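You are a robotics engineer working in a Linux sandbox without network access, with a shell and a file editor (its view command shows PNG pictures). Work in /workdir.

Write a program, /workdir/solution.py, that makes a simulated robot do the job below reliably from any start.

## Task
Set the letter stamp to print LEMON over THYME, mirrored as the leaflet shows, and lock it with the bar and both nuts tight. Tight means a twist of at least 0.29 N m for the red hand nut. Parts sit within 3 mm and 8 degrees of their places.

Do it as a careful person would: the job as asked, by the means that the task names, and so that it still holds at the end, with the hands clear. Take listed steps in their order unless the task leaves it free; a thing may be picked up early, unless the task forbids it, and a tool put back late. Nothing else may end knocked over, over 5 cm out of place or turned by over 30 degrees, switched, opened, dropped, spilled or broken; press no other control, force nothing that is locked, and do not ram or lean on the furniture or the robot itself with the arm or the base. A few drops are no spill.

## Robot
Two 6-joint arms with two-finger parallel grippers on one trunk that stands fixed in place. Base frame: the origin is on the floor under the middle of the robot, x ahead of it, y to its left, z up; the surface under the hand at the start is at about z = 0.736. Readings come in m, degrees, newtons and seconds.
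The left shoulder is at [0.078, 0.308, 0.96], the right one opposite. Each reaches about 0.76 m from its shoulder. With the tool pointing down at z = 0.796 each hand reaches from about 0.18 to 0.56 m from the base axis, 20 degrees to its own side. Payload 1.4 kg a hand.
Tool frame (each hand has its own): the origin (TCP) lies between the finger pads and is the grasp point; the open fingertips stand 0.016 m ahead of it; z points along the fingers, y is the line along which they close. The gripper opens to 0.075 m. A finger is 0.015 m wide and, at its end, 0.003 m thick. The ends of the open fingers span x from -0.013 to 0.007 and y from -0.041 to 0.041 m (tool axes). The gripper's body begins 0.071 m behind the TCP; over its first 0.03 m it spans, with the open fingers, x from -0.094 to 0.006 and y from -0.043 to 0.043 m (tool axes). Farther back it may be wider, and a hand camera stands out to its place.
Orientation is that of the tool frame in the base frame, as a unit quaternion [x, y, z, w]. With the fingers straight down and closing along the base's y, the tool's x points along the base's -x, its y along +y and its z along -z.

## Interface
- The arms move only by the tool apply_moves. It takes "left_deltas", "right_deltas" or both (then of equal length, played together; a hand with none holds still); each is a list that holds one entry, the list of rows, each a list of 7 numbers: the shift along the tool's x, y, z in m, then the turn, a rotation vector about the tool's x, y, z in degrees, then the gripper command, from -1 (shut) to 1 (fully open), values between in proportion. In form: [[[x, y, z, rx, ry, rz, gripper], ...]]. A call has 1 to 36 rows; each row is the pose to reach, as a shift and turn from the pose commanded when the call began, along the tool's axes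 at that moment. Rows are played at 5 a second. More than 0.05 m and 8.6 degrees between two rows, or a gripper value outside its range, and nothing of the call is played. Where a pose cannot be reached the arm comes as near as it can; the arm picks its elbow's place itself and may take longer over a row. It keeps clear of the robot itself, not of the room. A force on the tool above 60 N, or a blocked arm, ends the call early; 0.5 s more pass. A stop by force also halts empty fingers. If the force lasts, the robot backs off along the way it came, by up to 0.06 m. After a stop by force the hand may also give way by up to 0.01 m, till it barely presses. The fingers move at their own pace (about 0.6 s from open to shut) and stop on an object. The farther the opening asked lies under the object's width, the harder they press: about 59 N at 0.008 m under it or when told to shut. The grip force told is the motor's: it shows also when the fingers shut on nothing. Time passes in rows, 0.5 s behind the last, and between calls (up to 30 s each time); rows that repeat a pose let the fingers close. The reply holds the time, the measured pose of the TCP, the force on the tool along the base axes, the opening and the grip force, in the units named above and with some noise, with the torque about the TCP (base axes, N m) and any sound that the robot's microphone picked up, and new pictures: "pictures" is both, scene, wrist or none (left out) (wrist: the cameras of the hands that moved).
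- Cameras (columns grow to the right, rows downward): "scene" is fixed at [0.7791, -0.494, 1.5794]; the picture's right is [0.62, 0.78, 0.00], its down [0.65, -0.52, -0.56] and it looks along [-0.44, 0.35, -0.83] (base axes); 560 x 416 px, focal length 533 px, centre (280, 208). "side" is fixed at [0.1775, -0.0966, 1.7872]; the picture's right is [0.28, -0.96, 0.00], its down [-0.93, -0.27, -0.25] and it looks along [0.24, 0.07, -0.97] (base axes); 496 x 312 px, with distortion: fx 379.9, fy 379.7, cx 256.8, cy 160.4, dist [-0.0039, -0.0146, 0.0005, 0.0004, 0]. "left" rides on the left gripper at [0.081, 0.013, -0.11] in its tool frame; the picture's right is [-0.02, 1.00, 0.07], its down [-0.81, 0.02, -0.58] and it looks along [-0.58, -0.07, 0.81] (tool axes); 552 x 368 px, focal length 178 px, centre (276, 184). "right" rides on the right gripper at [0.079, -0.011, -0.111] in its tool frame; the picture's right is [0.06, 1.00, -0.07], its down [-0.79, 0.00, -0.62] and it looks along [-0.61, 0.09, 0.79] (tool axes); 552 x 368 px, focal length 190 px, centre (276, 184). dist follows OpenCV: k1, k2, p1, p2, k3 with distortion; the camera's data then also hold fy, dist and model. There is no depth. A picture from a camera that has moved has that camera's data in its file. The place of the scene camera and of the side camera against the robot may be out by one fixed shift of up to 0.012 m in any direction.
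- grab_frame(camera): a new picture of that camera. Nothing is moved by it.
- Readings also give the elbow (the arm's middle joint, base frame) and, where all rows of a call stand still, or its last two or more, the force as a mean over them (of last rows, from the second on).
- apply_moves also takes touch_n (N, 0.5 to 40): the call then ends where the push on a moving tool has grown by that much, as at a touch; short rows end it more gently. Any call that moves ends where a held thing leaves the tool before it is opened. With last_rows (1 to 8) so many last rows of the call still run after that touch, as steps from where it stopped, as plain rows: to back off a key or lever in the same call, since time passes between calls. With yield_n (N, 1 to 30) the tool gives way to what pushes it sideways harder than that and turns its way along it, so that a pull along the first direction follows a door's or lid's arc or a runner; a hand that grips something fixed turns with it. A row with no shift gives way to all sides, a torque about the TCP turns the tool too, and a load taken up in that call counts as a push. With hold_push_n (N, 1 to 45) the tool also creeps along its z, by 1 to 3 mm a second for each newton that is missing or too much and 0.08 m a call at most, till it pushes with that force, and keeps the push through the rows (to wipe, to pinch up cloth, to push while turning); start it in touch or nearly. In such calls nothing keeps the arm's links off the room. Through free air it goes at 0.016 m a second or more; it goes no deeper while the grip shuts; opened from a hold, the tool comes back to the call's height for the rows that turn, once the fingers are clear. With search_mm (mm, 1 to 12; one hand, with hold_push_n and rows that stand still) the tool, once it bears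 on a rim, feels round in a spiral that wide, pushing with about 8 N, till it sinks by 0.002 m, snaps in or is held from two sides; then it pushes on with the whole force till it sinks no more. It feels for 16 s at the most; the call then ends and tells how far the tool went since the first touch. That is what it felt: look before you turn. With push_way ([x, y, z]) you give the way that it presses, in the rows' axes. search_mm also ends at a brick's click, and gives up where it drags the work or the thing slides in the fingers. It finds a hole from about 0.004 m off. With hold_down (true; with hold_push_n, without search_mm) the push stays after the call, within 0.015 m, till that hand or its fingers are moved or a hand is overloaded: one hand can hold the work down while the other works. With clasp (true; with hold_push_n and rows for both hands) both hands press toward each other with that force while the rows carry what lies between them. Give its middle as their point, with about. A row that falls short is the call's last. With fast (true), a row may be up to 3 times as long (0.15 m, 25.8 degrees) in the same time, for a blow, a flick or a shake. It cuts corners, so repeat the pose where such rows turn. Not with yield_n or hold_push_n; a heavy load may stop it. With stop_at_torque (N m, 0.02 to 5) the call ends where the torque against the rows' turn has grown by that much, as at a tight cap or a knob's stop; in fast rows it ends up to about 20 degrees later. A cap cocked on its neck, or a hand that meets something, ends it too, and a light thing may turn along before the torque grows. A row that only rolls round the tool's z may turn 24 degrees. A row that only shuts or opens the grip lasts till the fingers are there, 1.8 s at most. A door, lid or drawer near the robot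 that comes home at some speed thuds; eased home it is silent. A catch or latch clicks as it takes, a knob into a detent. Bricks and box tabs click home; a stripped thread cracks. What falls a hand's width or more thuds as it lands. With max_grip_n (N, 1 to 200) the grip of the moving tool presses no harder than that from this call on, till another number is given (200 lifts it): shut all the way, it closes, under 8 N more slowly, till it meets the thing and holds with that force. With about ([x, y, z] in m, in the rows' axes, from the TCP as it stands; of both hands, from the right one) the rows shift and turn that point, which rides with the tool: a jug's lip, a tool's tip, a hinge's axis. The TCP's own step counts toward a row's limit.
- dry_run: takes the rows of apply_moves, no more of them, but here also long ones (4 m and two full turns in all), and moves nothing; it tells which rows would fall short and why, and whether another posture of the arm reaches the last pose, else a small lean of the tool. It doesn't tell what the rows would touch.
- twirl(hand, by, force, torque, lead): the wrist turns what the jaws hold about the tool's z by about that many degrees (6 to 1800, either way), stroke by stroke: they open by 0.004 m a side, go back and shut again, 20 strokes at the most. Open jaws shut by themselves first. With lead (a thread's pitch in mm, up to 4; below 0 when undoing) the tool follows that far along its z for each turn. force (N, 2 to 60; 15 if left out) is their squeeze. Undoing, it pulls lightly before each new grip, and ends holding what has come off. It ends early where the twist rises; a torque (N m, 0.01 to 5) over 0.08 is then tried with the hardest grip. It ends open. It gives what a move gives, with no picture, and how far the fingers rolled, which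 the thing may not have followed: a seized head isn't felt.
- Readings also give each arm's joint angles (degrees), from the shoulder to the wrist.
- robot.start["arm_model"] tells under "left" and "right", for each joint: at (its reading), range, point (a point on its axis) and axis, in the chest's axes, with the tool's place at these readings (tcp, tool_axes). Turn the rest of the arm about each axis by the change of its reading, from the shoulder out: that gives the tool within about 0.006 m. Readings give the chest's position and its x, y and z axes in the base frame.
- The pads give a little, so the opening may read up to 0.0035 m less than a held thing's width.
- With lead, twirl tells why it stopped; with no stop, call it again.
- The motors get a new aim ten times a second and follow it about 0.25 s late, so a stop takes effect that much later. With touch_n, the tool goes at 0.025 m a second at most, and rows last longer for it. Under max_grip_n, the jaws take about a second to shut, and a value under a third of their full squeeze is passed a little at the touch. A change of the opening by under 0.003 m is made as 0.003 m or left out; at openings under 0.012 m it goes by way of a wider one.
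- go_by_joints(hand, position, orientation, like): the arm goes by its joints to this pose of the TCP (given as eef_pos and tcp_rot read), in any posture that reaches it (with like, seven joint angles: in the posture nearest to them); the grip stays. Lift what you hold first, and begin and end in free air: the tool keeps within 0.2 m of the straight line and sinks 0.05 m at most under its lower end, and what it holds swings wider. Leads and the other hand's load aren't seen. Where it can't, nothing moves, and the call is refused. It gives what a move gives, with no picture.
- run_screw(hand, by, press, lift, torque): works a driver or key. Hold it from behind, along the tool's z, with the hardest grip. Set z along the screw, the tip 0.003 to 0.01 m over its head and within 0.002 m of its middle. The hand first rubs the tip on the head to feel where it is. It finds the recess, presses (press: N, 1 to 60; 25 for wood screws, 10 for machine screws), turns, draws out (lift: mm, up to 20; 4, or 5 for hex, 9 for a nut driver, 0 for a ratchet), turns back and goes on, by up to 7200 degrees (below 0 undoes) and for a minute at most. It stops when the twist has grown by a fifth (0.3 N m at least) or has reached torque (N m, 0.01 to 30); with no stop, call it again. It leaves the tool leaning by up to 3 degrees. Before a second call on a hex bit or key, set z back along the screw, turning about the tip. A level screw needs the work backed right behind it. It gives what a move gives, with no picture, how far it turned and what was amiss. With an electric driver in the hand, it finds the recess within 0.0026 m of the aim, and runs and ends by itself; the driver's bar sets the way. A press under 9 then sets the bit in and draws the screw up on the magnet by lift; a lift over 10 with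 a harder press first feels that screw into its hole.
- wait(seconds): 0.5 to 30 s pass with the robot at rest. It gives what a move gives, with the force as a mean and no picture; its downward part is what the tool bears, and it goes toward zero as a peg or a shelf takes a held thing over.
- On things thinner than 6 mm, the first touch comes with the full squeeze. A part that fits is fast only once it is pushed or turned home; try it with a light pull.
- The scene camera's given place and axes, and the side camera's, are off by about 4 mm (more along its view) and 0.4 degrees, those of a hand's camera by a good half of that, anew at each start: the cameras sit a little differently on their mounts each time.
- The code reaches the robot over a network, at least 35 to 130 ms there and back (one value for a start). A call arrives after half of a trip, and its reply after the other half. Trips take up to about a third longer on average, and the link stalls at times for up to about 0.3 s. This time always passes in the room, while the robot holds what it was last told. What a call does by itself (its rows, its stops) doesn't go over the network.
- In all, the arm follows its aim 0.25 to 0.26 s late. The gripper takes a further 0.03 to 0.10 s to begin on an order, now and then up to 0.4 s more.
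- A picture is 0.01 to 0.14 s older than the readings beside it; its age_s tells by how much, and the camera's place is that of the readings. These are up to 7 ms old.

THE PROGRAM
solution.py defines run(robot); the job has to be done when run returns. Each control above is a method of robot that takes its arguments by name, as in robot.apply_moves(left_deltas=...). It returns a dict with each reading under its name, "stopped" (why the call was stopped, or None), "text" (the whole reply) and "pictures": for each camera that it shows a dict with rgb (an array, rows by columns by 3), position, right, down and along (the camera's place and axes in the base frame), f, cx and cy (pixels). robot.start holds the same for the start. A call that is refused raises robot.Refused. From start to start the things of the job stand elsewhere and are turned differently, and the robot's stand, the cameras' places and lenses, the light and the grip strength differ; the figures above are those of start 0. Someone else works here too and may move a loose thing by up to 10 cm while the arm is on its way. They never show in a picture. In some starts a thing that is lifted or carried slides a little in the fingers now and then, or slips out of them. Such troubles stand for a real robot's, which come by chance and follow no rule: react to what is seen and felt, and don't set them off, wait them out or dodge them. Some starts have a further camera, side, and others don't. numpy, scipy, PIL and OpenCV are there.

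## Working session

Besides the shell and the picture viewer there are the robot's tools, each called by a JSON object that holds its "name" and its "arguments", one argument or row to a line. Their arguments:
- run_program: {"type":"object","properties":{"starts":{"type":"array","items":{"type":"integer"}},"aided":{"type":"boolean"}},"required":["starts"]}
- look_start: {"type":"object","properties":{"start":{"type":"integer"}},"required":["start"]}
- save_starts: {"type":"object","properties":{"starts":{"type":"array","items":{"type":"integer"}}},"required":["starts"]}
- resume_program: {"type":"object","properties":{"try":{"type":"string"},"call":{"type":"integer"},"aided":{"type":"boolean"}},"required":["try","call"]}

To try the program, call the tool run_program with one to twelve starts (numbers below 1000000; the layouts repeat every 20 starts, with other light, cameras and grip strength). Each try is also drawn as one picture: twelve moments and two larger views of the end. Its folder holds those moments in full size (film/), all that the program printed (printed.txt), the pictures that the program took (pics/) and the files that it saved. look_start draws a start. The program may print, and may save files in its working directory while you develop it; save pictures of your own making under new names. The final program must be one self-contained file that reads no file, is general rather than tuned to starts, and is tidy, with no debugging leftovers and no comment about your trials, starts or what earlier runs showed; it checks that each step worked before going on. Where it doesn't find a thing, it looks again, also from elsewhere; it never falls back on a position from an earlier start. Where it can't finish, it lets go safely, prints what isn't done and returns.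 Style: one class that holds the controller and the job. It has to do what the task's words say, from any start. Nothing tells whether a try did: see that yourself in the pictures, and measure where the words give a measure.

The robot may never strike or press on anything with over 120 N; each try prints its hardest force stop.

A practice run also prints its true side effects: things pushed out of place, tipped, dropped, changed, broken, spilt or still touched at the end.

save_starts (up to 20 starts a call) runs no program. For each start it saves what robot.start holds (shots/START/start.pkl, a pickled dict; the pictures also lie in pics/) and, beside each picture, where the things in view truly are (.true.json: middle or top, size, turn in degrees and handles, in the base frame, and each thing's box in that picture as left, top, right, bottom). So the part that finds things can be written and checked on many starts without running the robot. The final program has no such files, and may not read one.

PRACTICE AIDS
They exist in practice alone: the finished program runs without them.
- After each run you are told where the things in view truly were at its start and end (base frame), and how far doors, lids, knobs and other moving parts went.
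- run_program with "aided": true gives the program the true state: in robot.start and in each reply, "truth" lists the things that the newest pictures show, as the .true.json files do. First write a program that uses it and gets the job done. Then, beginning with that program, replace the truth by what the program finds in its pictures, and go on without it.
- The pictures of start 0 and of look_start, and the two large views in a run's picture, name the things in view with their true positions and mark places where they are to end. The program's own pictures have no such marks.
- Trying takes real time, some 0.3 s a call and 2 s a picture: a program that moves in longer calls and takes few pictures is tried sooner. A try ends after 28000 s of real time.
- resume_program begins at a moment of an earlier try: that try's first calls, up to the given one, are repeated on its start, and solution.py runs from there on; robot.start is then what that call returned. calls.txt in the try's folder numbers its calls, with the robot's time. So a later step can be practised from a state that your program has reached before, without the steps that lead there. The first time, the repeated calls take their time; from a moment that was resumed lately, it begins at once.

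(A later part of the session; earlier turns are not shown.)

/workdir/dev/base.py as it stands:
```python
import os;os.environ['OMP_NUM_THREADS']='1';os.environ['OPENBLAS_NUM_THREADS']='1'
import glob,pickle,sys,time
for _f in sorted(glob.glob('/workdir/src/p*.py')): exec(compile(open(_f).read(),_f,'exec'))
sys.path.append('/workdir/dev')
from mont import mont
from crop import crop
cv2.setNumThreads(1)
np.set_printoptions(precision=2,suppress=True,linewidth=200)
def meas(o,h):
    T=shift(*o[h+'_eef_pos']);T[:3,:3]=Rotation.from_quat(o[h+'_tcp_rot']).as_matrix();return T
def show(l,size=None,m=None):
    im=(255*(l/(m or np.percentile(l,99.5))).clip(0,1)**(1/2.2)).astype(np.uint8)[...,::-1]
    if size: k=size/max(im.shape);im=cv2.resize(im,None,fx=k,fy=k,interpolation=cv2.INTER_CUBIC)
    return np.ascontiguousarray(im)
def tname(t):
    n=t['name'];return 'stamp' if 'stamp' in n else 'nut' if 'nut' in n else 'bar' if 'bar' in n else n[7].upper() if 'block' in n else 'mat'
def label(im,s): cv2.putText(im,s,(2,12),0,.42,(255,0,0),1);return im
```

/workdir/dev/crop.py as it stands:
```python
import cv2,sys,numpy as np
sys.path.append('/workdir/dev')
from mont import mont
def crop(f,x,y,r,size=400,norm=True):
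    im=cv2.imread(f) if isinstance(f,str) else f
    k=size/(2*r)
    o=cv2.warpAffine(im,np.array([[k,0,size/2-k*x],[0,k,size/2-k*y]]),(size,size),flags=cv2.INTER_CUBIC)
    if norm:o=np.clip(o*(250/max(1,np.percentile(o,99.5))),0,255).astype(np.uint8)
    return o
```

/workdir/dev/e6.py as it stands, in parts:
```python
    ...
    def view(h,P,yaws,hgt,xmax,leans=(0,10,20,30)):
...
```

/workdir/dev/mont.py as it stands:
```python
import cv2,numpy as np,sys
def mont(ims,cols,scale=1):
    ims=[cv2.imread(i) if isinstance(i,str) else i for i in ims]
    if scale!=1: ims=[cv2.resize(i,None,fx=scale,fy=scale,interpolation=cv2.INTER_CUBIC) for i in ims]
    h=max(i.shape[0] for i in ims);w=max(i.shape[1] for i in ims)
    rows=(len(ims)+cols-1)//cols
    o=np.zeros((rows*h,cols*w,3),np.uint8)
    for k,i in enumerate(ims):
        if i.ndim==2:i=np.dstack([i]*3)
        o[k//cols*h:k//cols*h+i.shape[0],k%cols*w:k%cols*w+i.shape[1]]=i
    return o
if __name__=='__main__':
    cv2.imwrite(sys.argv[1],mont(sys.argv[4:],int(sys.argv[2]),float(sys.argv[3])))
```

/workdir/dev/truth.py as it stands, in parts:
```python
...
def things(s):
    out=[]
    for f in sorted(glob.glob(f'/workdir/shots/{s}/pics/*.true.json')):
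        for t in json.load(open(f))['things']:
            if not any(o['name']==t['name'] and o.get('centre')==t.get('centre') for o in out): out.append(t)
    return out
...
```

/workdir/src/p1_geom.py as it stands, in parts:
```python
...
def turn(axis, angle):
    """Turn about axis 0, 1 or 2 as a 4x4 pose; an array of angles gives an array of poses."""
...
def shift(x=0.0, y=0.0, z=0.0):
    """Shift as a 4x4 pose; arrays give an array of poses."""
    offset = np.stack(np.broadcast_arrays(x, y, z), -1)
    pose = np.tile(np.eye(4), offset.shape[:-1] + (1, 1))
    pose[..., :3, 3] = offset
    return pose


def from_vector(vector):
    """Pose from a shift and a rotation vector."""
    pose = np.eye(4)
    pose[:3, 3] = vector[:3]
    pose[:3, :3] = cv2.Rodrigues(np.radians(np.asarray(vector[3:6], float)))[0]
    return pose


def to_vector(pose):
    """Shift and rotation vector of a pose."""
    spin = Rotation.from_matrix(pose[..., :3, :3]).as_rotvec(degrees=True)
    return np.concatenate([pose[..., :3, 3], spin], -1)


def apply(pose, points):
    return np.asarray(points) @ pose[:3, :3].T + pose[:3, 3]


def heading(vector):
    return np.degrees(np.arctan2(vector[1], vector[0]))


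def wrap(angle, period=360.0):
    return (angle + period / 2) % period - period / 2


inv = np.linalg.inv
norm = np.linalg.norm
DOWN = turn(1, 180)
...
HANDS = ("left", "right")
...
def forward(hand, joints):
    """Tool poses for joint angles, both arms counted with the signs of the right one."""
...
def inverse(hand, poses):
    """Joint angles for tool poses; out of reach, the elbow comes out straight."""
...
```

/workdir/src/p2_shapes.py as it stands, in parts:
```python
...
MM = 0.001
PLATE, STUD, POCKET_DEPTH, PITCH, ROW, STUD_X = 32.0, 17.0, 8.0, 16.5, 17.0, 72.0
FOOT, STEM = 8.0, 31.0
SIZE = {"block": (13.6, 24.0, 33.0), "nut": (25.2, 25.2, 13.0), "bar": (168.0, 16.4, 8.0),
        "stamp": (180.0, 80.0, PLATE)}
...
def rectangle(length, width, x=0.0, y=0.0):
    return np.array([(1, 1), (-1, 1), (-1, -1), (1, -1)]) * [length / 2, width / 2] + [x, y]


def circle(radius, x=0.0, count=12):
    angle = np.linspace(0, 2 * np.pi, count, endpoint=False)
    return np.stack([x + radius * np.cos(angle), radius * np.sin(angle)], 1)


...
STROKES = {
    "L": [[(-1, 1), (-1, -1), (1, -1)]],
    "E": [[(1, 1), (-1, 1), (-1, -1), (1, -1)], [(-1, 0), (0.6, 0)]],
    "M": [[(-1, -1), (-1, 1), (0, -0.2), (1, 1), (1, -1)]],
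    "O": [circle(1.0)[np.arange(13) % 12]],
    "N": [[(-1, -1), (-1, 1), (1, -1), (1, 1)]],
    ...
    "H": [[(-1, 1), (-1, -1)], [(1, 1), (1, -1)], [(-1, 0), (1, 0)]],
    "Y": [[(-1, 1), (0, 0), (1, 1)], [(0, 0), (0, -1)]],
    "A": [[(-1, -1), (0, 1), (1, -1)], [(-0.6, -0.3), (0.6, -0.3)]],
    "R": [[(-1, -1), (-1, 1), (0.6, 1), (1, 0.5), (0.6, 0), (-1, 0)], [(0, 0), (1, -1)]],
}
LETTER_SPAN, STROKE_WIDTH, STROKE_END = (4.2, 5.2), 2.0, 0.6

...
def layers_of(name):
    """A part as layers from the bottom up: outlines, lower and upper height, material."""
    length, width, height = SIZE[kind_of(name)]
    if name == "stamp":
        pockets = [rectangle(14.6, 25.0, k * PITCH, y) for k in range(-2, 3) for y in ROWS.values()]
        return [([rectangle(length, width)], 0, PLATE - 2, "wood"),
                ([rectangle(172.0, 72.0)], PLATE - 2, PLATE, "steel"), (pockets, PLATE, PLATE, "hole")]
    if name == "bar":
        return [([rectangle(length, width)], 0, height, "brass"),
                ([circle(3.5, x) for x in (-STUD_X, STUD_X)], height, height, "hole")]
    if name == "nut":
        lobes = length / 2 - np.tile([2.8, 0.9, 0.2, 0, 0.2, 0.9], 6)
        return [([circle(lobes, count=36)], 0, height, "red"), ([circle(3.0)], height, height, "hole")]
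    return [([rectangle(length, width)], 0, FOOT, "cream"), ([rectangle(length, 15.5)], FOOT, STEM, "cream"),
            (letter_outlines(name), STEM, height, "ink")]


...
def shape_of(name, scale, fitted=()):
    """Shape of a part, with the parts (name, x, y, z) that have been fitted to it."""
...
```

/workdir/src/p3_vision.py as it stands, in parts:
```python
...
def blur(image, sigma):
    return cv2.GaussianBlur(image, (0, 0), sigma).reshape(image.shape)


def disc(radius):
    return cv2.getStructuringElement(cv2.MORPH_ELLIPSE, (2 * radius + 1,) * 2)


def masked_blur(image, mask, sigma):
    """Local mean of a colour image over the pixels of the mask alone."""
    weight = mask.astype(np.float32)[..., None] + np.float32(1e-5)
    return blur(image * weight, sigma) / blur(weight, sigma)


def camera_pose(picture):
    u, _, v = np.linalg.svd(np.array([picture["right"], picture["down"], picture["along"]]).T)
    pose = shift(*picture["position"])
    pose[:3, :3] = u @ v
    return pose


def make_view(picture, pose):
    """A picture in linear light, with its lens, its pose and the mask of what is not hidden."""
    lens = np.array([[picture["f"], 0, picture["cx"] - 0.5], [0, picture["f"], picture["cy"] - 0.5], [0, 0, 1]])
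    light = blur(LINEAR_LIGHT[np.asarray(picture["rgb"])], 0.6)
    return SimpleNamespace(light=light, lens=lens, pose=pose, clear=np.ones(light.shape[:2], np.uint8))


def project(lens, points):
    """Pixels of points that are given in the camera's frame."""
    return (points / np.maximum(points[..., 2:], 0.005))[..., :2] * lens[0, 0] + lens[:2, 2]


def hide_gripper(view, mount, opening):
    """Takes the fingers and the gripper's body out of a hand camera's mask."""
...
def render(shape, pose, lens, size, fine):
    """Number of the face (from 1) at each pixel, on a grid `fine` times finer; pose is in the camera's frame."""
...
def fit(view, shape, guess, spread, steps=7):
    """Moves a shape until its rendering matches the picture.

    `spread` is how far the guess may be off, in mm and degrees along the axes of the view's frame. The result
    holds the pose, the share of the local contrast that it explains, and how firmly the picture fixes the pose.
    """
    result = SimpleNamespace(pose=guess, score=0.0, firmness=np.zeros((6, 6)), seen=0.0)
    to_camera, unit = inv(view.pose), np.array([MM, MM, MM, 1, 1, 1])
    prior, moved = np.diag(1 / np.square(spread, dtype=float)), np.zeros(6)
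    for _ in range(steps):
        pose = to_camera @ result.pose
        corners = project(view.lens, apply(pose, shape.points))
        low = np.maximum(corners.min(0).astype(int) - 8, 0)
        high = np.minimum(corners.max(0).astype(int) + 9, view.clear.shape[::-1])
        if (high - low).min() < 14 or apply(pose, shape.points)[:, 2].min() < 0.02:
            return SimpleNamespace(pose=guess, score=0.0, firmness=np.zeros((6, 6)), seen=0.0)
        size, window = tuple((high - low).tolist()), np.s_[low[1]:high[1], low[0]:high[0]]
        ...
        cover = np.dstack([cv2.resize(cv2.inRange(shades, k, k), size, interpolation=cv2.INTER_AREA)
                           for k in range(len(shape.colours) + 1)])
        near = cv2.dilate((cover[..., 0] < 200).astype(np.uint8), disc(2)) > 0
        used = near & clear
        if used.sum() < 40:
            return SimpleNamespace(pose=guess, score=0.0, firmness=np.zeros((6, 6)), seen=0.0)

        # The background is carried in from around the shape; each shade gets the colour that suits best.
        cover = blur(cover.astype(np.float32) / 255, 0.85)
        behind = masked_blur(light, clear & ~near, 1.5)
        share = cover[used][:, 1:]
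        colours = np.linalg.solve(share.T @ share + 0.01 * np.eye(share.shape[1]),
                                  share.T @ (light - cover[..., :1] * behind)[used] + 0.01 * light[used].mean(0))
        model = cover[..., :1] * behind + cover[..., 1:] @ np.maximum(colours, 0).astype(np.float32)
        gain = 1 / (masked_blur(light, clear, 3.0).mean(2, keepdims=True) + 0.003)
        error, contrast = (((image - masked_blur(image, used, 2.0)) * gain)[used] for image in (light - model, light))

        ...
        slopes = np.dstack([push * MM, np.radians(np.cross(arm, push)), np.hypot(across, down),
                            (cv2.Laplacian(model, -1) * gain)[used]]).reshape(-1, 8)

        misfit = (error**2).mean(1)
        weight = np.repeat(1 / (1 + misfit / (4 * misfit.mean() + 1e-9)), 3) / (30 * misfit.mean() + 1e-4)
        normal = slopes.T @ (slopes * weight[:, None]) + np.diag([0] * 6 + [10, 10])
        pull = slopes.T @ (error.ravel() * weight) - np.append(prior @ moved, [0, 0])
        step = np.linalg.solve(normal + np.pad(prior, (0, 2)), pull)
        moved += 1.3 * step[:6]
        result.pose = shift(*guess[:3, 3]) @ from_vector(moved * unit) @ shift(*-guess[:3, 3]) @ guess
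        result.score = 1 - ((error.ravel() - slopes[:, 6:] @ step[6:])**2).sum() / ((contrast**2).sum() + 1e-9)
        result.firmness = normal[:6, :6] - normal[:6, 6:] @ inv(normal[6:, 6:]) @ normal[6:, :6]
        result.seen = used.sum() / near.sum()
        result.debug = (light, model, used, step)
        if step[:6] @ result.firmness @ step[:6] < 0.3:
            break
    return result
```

View /workdir/dev/a.png

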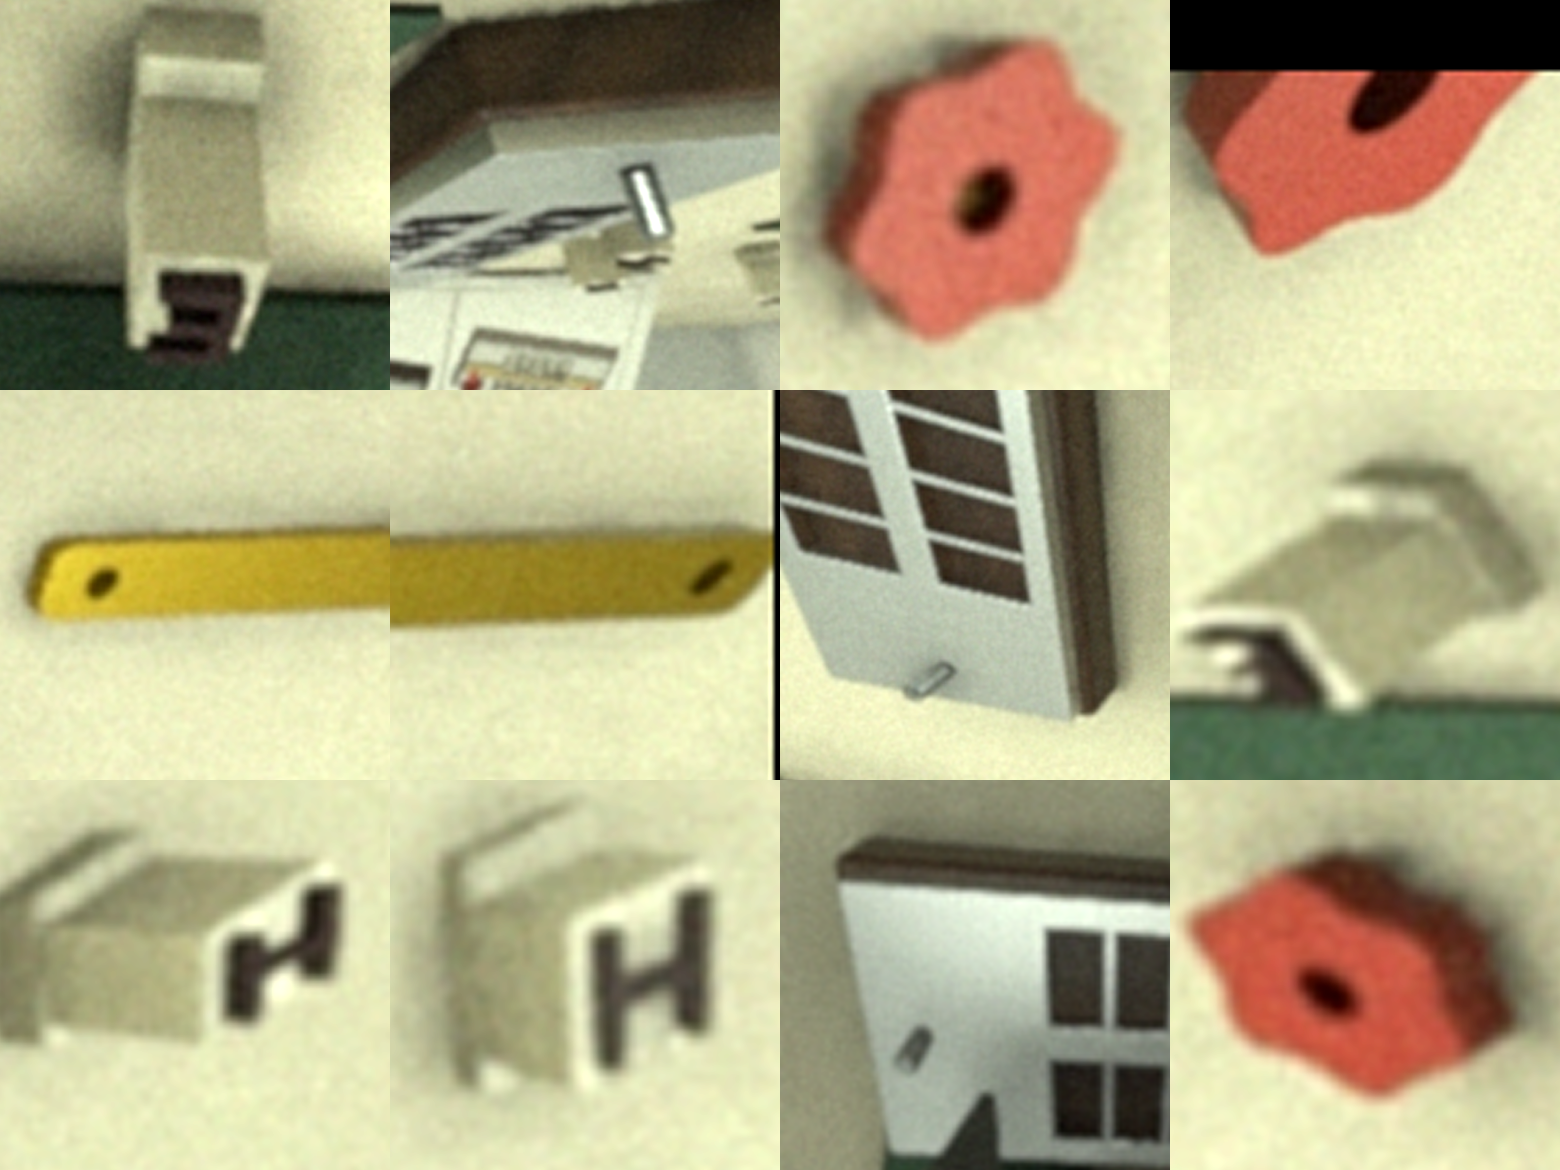

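```bash
cd /workdir && python - <<'EOF'
s=open('src/p2_shapes.py').read()
s=s.replace('PLATE - 2,','PLATE - POCKET_DEPTH,').replace('np.tile([2.8, 0.9, 0.2, 0, 0.2, 0.9], 6)','1.3 * (1 + np.cos(np.arange(36) * np.pi / 3))')
open('src/p2_shapes.py','w').write(s)
EOF
cat >> src/p3_vision.py <<'EOF'

def plan_view(view, centre, reach, cell):
    """The picture laid on the level plane through `centre`: colours, mask and the place of each cell."""
    steps = np.arange(-round(reach / cell), round(reach / cell) + 1) * cell
    places = np.dstack(np.meshgrid(steps, -steps) + (np.zeros((len(steps),) * 2),)) + centre
    pixels = project(view.lens, apply(inv(view.pose), places)).astype(np.float32)
    light = cv2.remap(view.light, pixels, None, cv2.INTER_LINEAR, borderMode=cv2.BORDER_REPLICATE)
    return light + 0.002, cv2.remap(view.clear, pixels, None, cv2.INTER_NEAREST) > 0, places


def plan_sketch(shape, pose, centre, eye, count, cell):
    """What plan_view would show of a shape on the bare table, seen from `eye`."""
    offset = (eye - centre) / cell
    lens = np.array([[offset[2], 0, count + offset[0]], [0, offset[2], count - offset[1]], [0, 0, 1]])
    size = (2 * count + 1,) * 2
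    faces = render(shape, inv(shift(*eye) @ turn(0, 180)) @ pose, lens, size, 4)
    colours = np.vstack([(0.9, 0.9, 0.9), shape.colours[shape.shade]]).astype(np.float32)
    return blur(cv2.resize(colours.take(faces, 0), size, interpolation=cv2.INTER_AREA), 0.9)


def peaks(scores, least, radius, count):
    rows, columns = np.nonzero((scores > least) & (scores == cv2.dilate(scores, disc(radius))))
    return sorted(zip(rows, columns), key=lambda at: -scores[at])[:count]


def seek(view, shape, poses, height, reach, cell, count=1):
    """Rough poses: each of `poses` is slid over the level plane at `height`, by up to `reach`."""
    def features(light, clear):
        tone = np.log(light) @ np.float32([[0, 1, 0], [0.6, -1, -1], [0, 0, 1]])
        return (tone - masked_blur(tone, clear, 4.0)) * clear[..., None]

    centre = np.array([*poses[0][:2, 3], height])
    half = int(norm(shape.points[:, :2], axis=1).max() / cell) + 7
    light, clear, places = plan_view(view, centre, reach + half * cell, cell)
    image, scores = features(light, clear), []
    for pose in poses:
        sketch = plan_sketch(shape, pose, centre, view.pose[:3, 3], half, cell)
        pattern = features(sketch, np.ones(sketch.shape[:2], bool))
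        covered = cv2.dilate((abs(sketch - 0.9).max(2) > 0.05).astype(np.float32), disc(4))
        energy = cv2.matchTemplate((image**2).sum(2) + 0.02, covered, cv2.TM_CCORR)
        scores.append(cv2.matchTemplate(image, pattern, cv2.TM_CCORR) / np.sqrt(energy) / norm(pattern))
    best = np.argmax(scores, 0)
    return [shift(*places[half:, half:][at] - centre) @ poses[best[at]] for at in peaks(np.max(scores, 0), 0.25, 5, count)]


@lru_cache(maxsize=None)
def letter_patterns():
    """Every letter at every turn, as seen from straight above."""
    keys = list(product(STROKES, range(0, 360, 12)))
    top = np.array([0, 0, SIZE["block"][2] * MM])
    patterns = np.sqrt([plan_sketch(shape_of(letter, 1.0), turn(2, yaw), top, top * 100, 8, MM).mean(2)[disc(8) > 0]
                        for letter, yaw in keys])
    patterns -= patterns.mean(1, keepdims=True)
    return keys, patterns / norm(patterns, axis=1, keepdims=True)


def seek_letters(view, centre, reach, scale):
    """For each spot round `centre` (on the table) that looks like an upright block, its likeliest letters and poses."""
    rise = np.array([0, 0, (STEM + 1) * scale * MM])
    light, clear, places = plan_view(view, centre + rise, reach + 0.01, scale * MM)
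    grey = np.sqrt(light.mean(2))
    strokes = blur(1 - grey / cv2.morphologyEx(grey, cv2.MORPH_CLOSE, disc(5)), 3.0)
    sight = places - view.pose[:3, 3]
    steep = norm(sight[..., :2], axis=2) < -1.6 * sight[..., 2]
    inside = cv2.erode(clear.astype(np.uint8), disc(8), borderValue=0) > 0
    rows, columns = np.nonzero((strokes > 0.035) & steep & inside)
    windows = np.lib.stride_tricks.sliding_window_view(grey, (17, 17))[rows - 8, columns - 8][:, disc(8) > 0]
    windows = windows - windows.mean(1, keepdims=True)
    keys, patterns = letter_patterns()
    match = (windows / (norm(windows, axis=1, keepdims=True) + 1e-6)) @ patterns.T
    scores, index = np.zeros(grey.shape, np.float32), np.zeros(grey.shape, int)
    scores[rows, columns], index[rows, columns] = match.max(1), np.arange(len(rows))
    spots = []
    for row, column in peaks(scores, 0.6, 8, 25):
        around = np.s_[row - 3:row + 4, column - 3:column + 4]
        local = match[index[around].ravel()] * (scores[around].reshape(-1, 1) > 0)
        by_turn = local.max(0).reshape(len(STROKES), -1)
        by_turn = (by_turn * (by_turn >= ndimage.maximum_filter1d(by_turn, 5, mode="wrap"))).ravel()
        spots.append([(keys[k][0], shift(*places[around].reshape(-1, 3)[local[:, k].argmax()] - rise) @ turn(2, keys[k][1]))
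                      for k in np.argsort(-by_turn)[:6] if by_turn[k] > by_turn.max() - 0.15])
    return spots

EOF
cat > dev/t5.py <<'EOF'
exec(open('/workdir/dev/base.py').read())
ims=[];out=[];t0=time.time()
for s in range(10):
    L=pickle.load(open(f'runs/010_start{s}/log.pkl','rb'))
    sc=[t for t in L[0]['truth'] if tname(t)=='stamp'][0]['size'][0]/.18
    for o in [o for o in L if len(o['tag'])==14 and 'letter' in o['tag']]:
        h=o['hand'];p=o['pictures'][h];v=make_view(p,camera_pose(p));hide_gripper(v,inv(meas(o,h))@v.pose,o[h+'_opening'])
        c=[t for t in o['truth'] if t['name']==o['tag']]
        if not c: continue
        t=min(c,key=lambda t:norm(v.pose[:3,3]-t['centre']));P=np.array([*t['centre'][:2],t['foot_top_z'][0]])
        R=[(fit(v,shape_of(l,sc),T,[8,8,8,4,4,10]),l) for sp in seek_letters(v,P,.025,sc)[:2] for l,T in sp]
        R.sort(key=lambda r:-r[0].score)
        if not R: print(s,tname(t),'none');continue
        r,l=R[0];nx=[(q.score,m) for q,m in R if m!=l]
        if l!=tname(t): print(s,tname(t),l,r.score,nx[:2])
        else: out.append((p,v.clear,l,sc,r.pose,r.score))
        if len(ims)<96: ims+=[label(show(r.debug[0],130,r.debug[0].max()),f'{l} {r.score:.2f}'),label(show(r.debug[1],130,r.debug[0].max()),f'{nx[0][1]} {nx[0][0]:.2f}' if nx else '')]
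print(len(out),time.time()-t0,np.percentile([o[-1] for o in out],[0,5,25,50,90]))
pickle.dump(out,open('dev/blocks.pkl','wb'))
cv2.imwrite('dev/a.png',mont(ims,12))
EOF
python dev/t5.py
```

```text
2 O A 0.37492487399987295 [(np.float64(0.25131282500067365), 'Y'), (np.float64(0.24293667100535654), 'L')]
2 A Y 0.5621899777095329 [(np.float64(0.5548812184345215), 'A'), (np.float64(-0.007758890602443502), 'T')]
4 E L -0.05111093495941765 []
9 Y A 0.46453286225237256 [(np.float64(0.45791045220225657), 'Y'), (np.float64(-0.06748615189107032), 'L')]
105 8.63758635520935 [-0.43  0.48  0.69  0.76  0.85]
```

View /workdir/dev/a.png

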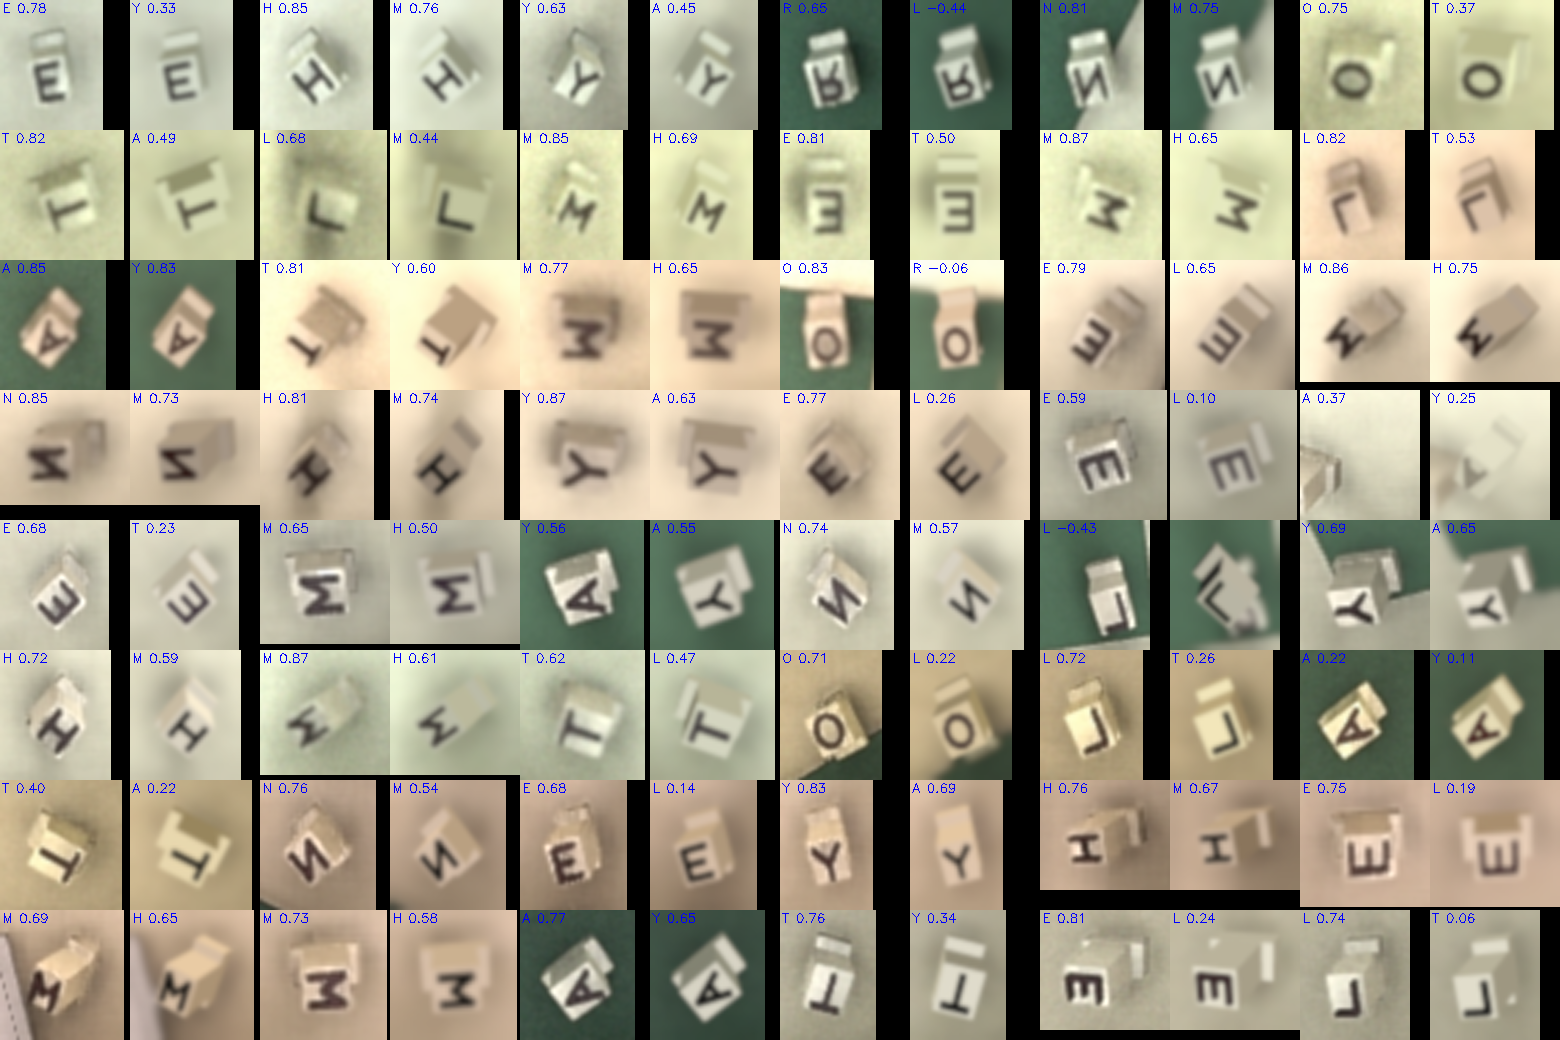

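```bash
cd /workdir && python - <<'EOF'
s=open('src/p3_vision.py').read()
s=s.replace("prior, moved = np.diag(1 / np.square(spread, dtype=float)), np.zeros(6)","prior, moved, softness = np.diag(1 / np.square(spread, dtype=float)), np.zeros(6), 0.9")
s=s.replace("/ 255, 0.85)","/ 255, softness**0.5)").replace('picture["rgb"])], 0.6)','picture["rgb"])], 0.7)')
s=s.replace("        moved += 1.3 * step[:6]\n","        moved += step[:6]\n        softness = np.clip(softness + 3 * step[7], 0.4, 2.0)\n")
open('src/p3_vision.py','w').write(s)
s=open('src/p2_shapes.py').read()
s=s.replace("(4.2, 5.2), 2.0, 0.6","(4.4, 5.8), 2.0, 0.8").replace("rectangle(length, 15.5)","rectangle(*STEM_SIZE)").replace("FOOT, STEM = 8.0, 31.0","FOOT, STEM, STEM_SIZE = 8.0, 31.0, (13.6, 15.5)")
open('src/p2_shapes.py','w').write(s)
EOF
sed -i 's/P,.025,sc/P,.035,sc/' dev/t5.py; python dev/t5.py
cat > dev/t6.py <<'EOF'
exec(open('/workdir/dev/base.py').read())
D=[]
for p,c,l,sc,T,s in pickle.load(open('dev/blocks.pkl','rb')):
    if s>.55: v=make_view(p,camera_pose(p));v.clear=c;D.append([v,l,sc,T])
def ev(only=None,upd=False):
    shape_of.cache_clear();S=[]
    for d in D:
        if only and d[1] not in only: continue
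        r=fit(d[0],shape_of(d[1],d[2]),d[3],[8,8,8,2,2,10],3);S.append(np.log(1-r.score))
        if upd:d[3]=r.pose
    return np.mean(S)
P=dict(sx=4.4,sy=5.8,w=2.,e=.8,foot=8.,stem=31.,a=13.6,b=15.5,E=.6,M=-.2,Y=0,A=-.3,R=.6,R2=0,O=1.,L=1.)
def setp():
    global LETTER_SPAN,STROKE_WIDTH,STROKE_END,FOOT,STEM,STEM_SIZE
    LETTER_SPAN=(P['sx'],P['sy']);STROKE_WIDTH=P['w'];STROKE_END=P['e'];FOOT=P['foot'];STEM=P['stem'];STEM_SIZE=(P['a'],P['b'])
    STROKES['E'][1][1]=(P['E'],0);STROKES['M'][0][2]=(0,P['M']);STROKES['Y'][0][1]=STROKES['Y'][1][0]=(0,P['Y']);a=P['A'];STROKES['A'][1]=[(-(1-a)/2,a),((1-a)/2,a)]
    STROKES['R'][0][2]=(P['R'],1);STROKES['R'][0][4]=(P['R'],0);STROKES['R'][1][0]=(P['R2'],0);c=circle(1.)[np.arange(13)%12];STROKES['O']=[np.sign(c)*abs(c)**P['O']];STROKES['L'][0][2]=(P['L'],-1)
for it in range(3):
    for k,d in dict(sx=.25,sy=.3,w=.4,e=.4,foot=1,stem=.6,a=.5,b=.5,E=.2,M=.2,Y=.15,A=.15,R=.2,R2=.2,O=.2,L=.15).items():
        only=k[0] if k[0].isupper() else None;x=P[k];f=[]
        for m in(-1,0,1): P[k]=x+m*d;setp();f.append(ev(only))
        P[k]=round(float(x+d*np.clip((f[0]-f[2])/2/max(f[0]+f[2]-2*f[1],1e-4),-1.5,1.5)),2);setp()
    print(P,1-np.exp(ev(upd=True)))
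EOF
python dev/t6.py
```

```text
0 R E 0.5346267866913459 [(np.float64(0.23270681866337795), 'L'), (np.float64(0.17781633019547982), 'L')]
1 O T 0.29445855144278255 [(np.float64(0.23762013633456536), 'L'), (np.float64(-0.5797355240198414), 'Y')]
1 H Y 0.49654522191841477 [(np.float64(0.449366593092946), 'T'), (np.float64(0.39328193760010244), 'T')]
2 A Y 0.6055501877045378 [(np.float64(0.5873808948292343), 'A'), (np.float64(0.57468082116707), 'L')]
3 A Y 0.6156417958936411 [(np.float64(0.28881881248703944), 'A'), (np.float64(-0.019313414183530275), 'M')]
4 E L 0.02765659553064248 []
5 T Y 0.5593608846232728 [(np.float64(0.5569155121248228), 'T'), (np.float64(0.356200995033939), 'E')]
7 L T 0.6649994186560371 [(np.float64(0.5762325946657073), 'L'), (np.float64(0.5273535381238683), 'Y')]
7 E L -0.19009545076827816 [(np.float64(-0.779751494512559), 'T')]
8 L T 0.8039177747179104 [(np.float64(0.6019725321377568), 'L'), (np.float64(0.4868477496378144), 'Y')]
9 A Y 0.7880565240172219 [(np.float64(0.7446904761954294), 'A'), (np.float64(-0.1650263214049008), 'A')]
9 Y A 0.3998768961214043 [(np.float64(0.39215569914935944), 'Y'), (np.float64(-0.27340720112061523), 'L')]
97 8.955615997314453 [0.14 0.56 0.74 0.79 0.86]
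{'sx': 4.31, 'sy': 5.67, 'w': 2.14, 'e': 0.62, 'foot': 8.15, 'stem': 30.1, 'a': 13.98, 'b': 16.25, 'E': 0.41, 'M': -0.26, 'Y': -0.07, 'A': -0.45, 'R': nan, 'R2': nan, 'O': 0.97, 'L': 0.88} 0.8130630466076446
{'sx': 4.36, 'sy': 5.8, 'w': 1.93, 'e': 0.59, 'foot': 8.02, 'stem': 29.87, 'a': 14.08, 'b': 16.78, 'E': 0.45, 'M': -0.27, 'Y': -0.1, 'A': -0.43, 'R': nan, 'R2': nan, 'O': 0.97, 'L': 0.94} 0.8186203487409883
{'sx': 4.42, 'sy': 5.87, 'w': 1.9, 'e': 0.56, 'foot': 7.86, 'stem': 29.74, 'a': 14.21, 'b': 16.89, 'E': 0.46, 'M': -0.28, 'Y': -0.09, 'A': -0.43, 'R': nan, 'R2': nan, 'O': 0.99, 'L': 0.91} 0.8200542324146713
numpy/_core/fromnumeric.py:3860: RuntimeWarning: Mean of empty slice.
  return _methods._mean(a, axis=axis, dtype=dtype,
numpy/_core/_methods.py:144: RuntimeWarning: invalid value encountered in scalar divide
  ret = ret.dtype.type(ret / rcount)
```

```bash
cd /workdir && python - <<'EOF'
s=open('src/p2_shapes.py').read()
s=s.replace("(4.4, 5.8), 2.0, 0.8","(4.25, 5.65), 1.9, 0.6").replace("8.0, 31.0, (13.6, 15.5)","8.0, 30.5, (13.6, 15.8)").replace("(0.6, 0)]],","(0.5, 0)]],").replace("(0, -0.2)","(0, -0.3)").replace("[(-0.6, -0.3), (0.6, -0.3)]","[(-0.7, -0.4), (0.7, -0.4)]").replace("[[(-1, 1), (0, 0), (1, 1)], [(0, 0), (0, -1)]]","[[(-1, 1), (0, -0.1), (1, 1)], [(0, -0.1), (0, -1)]]").replace("[[(-1, 1), (-1, -1), (1, -1)]]","[[(-1, 1), (-1, -1), (0.9, -1)]]")
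open('src/p2_shapes.py','w').write(s)
EOF
cat > dev/t7.py <<'EOF'
exec(open('/workdir/dev/base.py').read())
ims=[];t0=time.time()
for s in range(20):
    o=pickle.load(open(f'shots/{s}/start.pkl','rb'))
    from truth import things
    t=[t for t in things(s) if tname(t)=='stamp'][0];line=f'{s} {t["yaw"]} '
    for c in('scene','side','left','right'):
        p=o['pictures'][c];v=make_view(p,camera_pose(p))
        if c in HANDS: hide_gripper(v,inv(meas(o,c))@v.pose,o[c+'_opening'])
        sh=shape_of('stamp',1.)
        R=[fit(v,sh,T,[15,15,15,3,3,10],10) for T in seek(v,sh,[shift(.5,0,.736)@turn(2,a) for a in range(0,180,10)],.768,.3,.003,3)]
        if not R: line+='| none';continue
        k=np.argmax([r.score for r in R]);r=R[k]
        line+=f"| {c} {k} {r.score:.2f} {r.seen:.1f} {norm(r.pose[:2,3]-t['centre'][:2])*1000:.0f} {wrap(heading(r.pose[:,0])-t['yaw'],180):.0f} "
        if s<9: ims+=[label(show(r.debug[0],130,r.debug[0].max()),f'{s} {r.score:.2f}'),show(r.debug[1],130,r.debug[0].max())]
    print(line)
print(time.time()-t0)
cv2.imwrite('dev/a.png',mont(ims,12))
EOF
python dev/t7.py
```

```text
0 13.0 | scene 0 0.60 1.0 35 1 | side 0 0.91 1.0 35 1 | left 2 0.91 1.0 506 78 | right 0 0.29 0.8 17 3 
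1 -83.0 | scene 0 0.73 1.0 9 -0 | side 0 0.95 1.0 13 0 | left 0 0.86 0.3 49 1 | right 0 0.93 0.6 35 2 
2 -6.0 | scene 0 0.74 1.0 1 0 | side 0 0.92 1.0 3 -1 | left 0 0.76 1.0 8 4 | right 0 0.33 0.7 46 11 
3 -171.0 | scene 0 0.86 1.0 37 -0 | side 0 0.91 1.0 12 -0 | left 2 0.55 0.2 13 -3 | right 0 0.81 1.0 7 3 
4 -52.0 | scene 0 0.87 1.0 26 -0 | side 0 0.74 1.0 7 -1 | left 0 0.66 1.0 23 -1 | right 0 0.79 0.9 9 -4 
5 89.0 | scene 0 0.74 1.0 14 -0 | side 2 -0.87 1.0 34 -4 | left 0 0.86 0.9 19 -2 | right 0 0.69 1.0 22 4 
6 -172.0 | scene 0 0.83 1.0 35 -0 | side 0 0.94 1.0 10 0 | left 0 0.72 0.4 13 4 | right 0 0.81 0.8 21 -2 
7 -95.0 | scene 0 0.68 1.0 11 -0 | side 0 0.96 1.0 7 -1 | left 0 0.71 0.5 16 0 | right 0 0.89 1.0 12 -2 
8 -81.0 | scene 2 0.23 1.0 34 -2 | side 0 0.92 1.0 13 0 | left 0 0.90 0.5 15 2 | right 0 0.72 0.8 14 1 
9 175.0 | scene 0 0.75 1.0 25 -1 | side 0 0.91 1.0 8 -0 | left 0 0.93 0.8 25 -1 | right 0 0.36 0.7 26 10 
10 -171.0 | scene 0 0.77 1.0 17 -0 | side 1 0.45 1.0 24 2 | left 2 0.88 0.4 281 69 | right 0 0.81 1.0 5 2 
11 139.0 | scene 0 0.79 1.0 53 -1 | side 0 0.93 1.0 36 -0 | left 2 0.81 1.0 190 -49 | right 0 0.84 0.9 15 1 
12 89.0 | scene 0 0.86 1.0 6 -0 | side 0 0.95 1.0 2 -0 | left 0 0.69 0.7 8 -4 | right 0 0.92 1.0 15 3 
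13 85.0 | scene 0 0.49 1.0 16 -0 | side 2 0.28 1.0 268 5 | left 0 0.87 0.8 11 0 | right 2 0.81 0.4 19 -1 
14 -162.0 | scene 0 0.83 1.0 40 -1 | side 0 0.95 1.0 24 0 | left 0 0.45 1.0 60 5 | right 0 0.79 0.8 28 1 
15 114.0 | scene 0 0.66 1.0 42 -2 | side 0 0.95 1.0 6 -1 | left 0 0.94 0.8 12 -4 | right 0 0.81 0.7 28 -2 
16 -1.0 | scene 0 0.91 1.0 36 -1 | side 0 0.77 1.0 16 0 | left 0 0.82 0.7 15 -1 | right 0 0.80 1.0 14 -1 
17 -64.0 | scene 0 0.53 1.0 9 0 | side 0 0.94 1.0 16 1 | left 0 0.84 1.0 290 -25 | right 0 0.90 0.7 19 2 
18 -79.0 | scene 0 0.71 1.0 45 3 | side 0 0.95 1.0 14 -0 | left 0 0.84 0.5 20 -1 | right 0 0.86 0.9 26 0 
19 -110.0 | scene 0 0.65 1.0 17 -0 | side 1 -0.00 1.0 8 -3 | left 0 0.86 0.9 8 0 | right 0 0.84 0.9 10 -1 
25.986300230026245
```

View /workdir/dev/a.png

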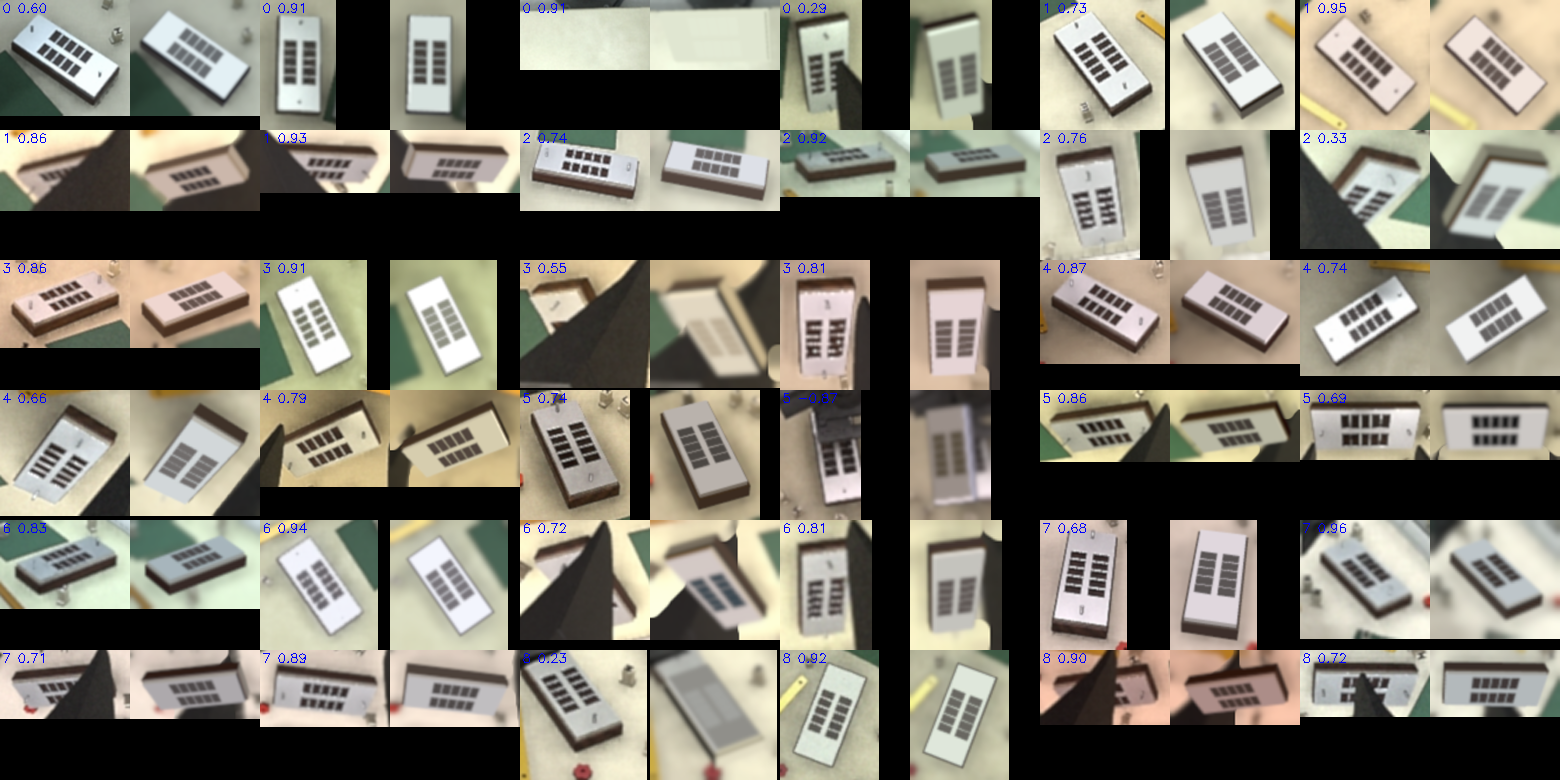

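```bash
cd /workdir && cat > dev/e8.py <<'EOF'
import pickle
def run(robot):
    h='right';st=SimpleNamespace(o=robot.start);log=[]
    def meas():
        T=shift(*st.o[h+'_eef_pos']);T[:3,:3]=Rotation.from_quat(st.o[h+'_tcp_rot']).as_matrix();return T
    st.cmd=meas()
    def rows(P,tag,**kw):
        st.o=robot.apply_moves(right_deltas=[[[*map(float,v),0.] for v in to_vector(inv(st.cmd)@np.array(P))]],**kw)
        st.cmd=meas() if st.o['stopped'] else P[-1]
        log.append((tag,inverse(h,P[-1]),inverse(h,meas()),st.o['right_ft_force'],st.o['right_torque'],st.o['t'],st.o['text']))
    def go(T,tag='go'):
        v=to_vector(inv(st.cmd)@T);n=int(max(norm(v[:3])/.03,norm(v[3:])/8))+1
        rows([st.cmd@from_vector(v*k/n) for k in range(1,n+1)],tag)
    T=shift(.42,-.1,.86)@turn(2,60)@DOWN;go(T);q=inverse(h,T);A=np.array([.5,.5,.5,1.5,1.5,2])
    for a in np.r_[np.linspace(0,2.5,6),np.linspace(2.5,-2.5,21),-2.5,-2.5,np.linspace(-2.5,2.5,21),2.5,2.5]: rows([forward(h,q+a*A)],'tri')
    rng=np.random.default_rng(0)
    for k in range(8):
        t=q+rng.uniform(-.3,.3,6);rows([forward(h,t)],'pre')
        rows(forward(h,t+A*(np.linspace(1.3,0,8)*(-1)**np.arange(8))[:,None]),'dith',fast=True)
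    go(shift(.35,-.3,.9)@DOWN,'x');go(shift(.6,-.3,.9)@DOWN,'far');go(shift(.35,-.3,.9)@DOWN,'x');go(shift(.16,-.1,.88)@DOWN,'self');go(shift(.35,-.3,.9)@DOWN,'x')
    pickle.dump(log,open('log.pkl','wb'))
EOF
cat src/p1_geom.py dev/e8.py > solution.py
```

```text
(no output)
```

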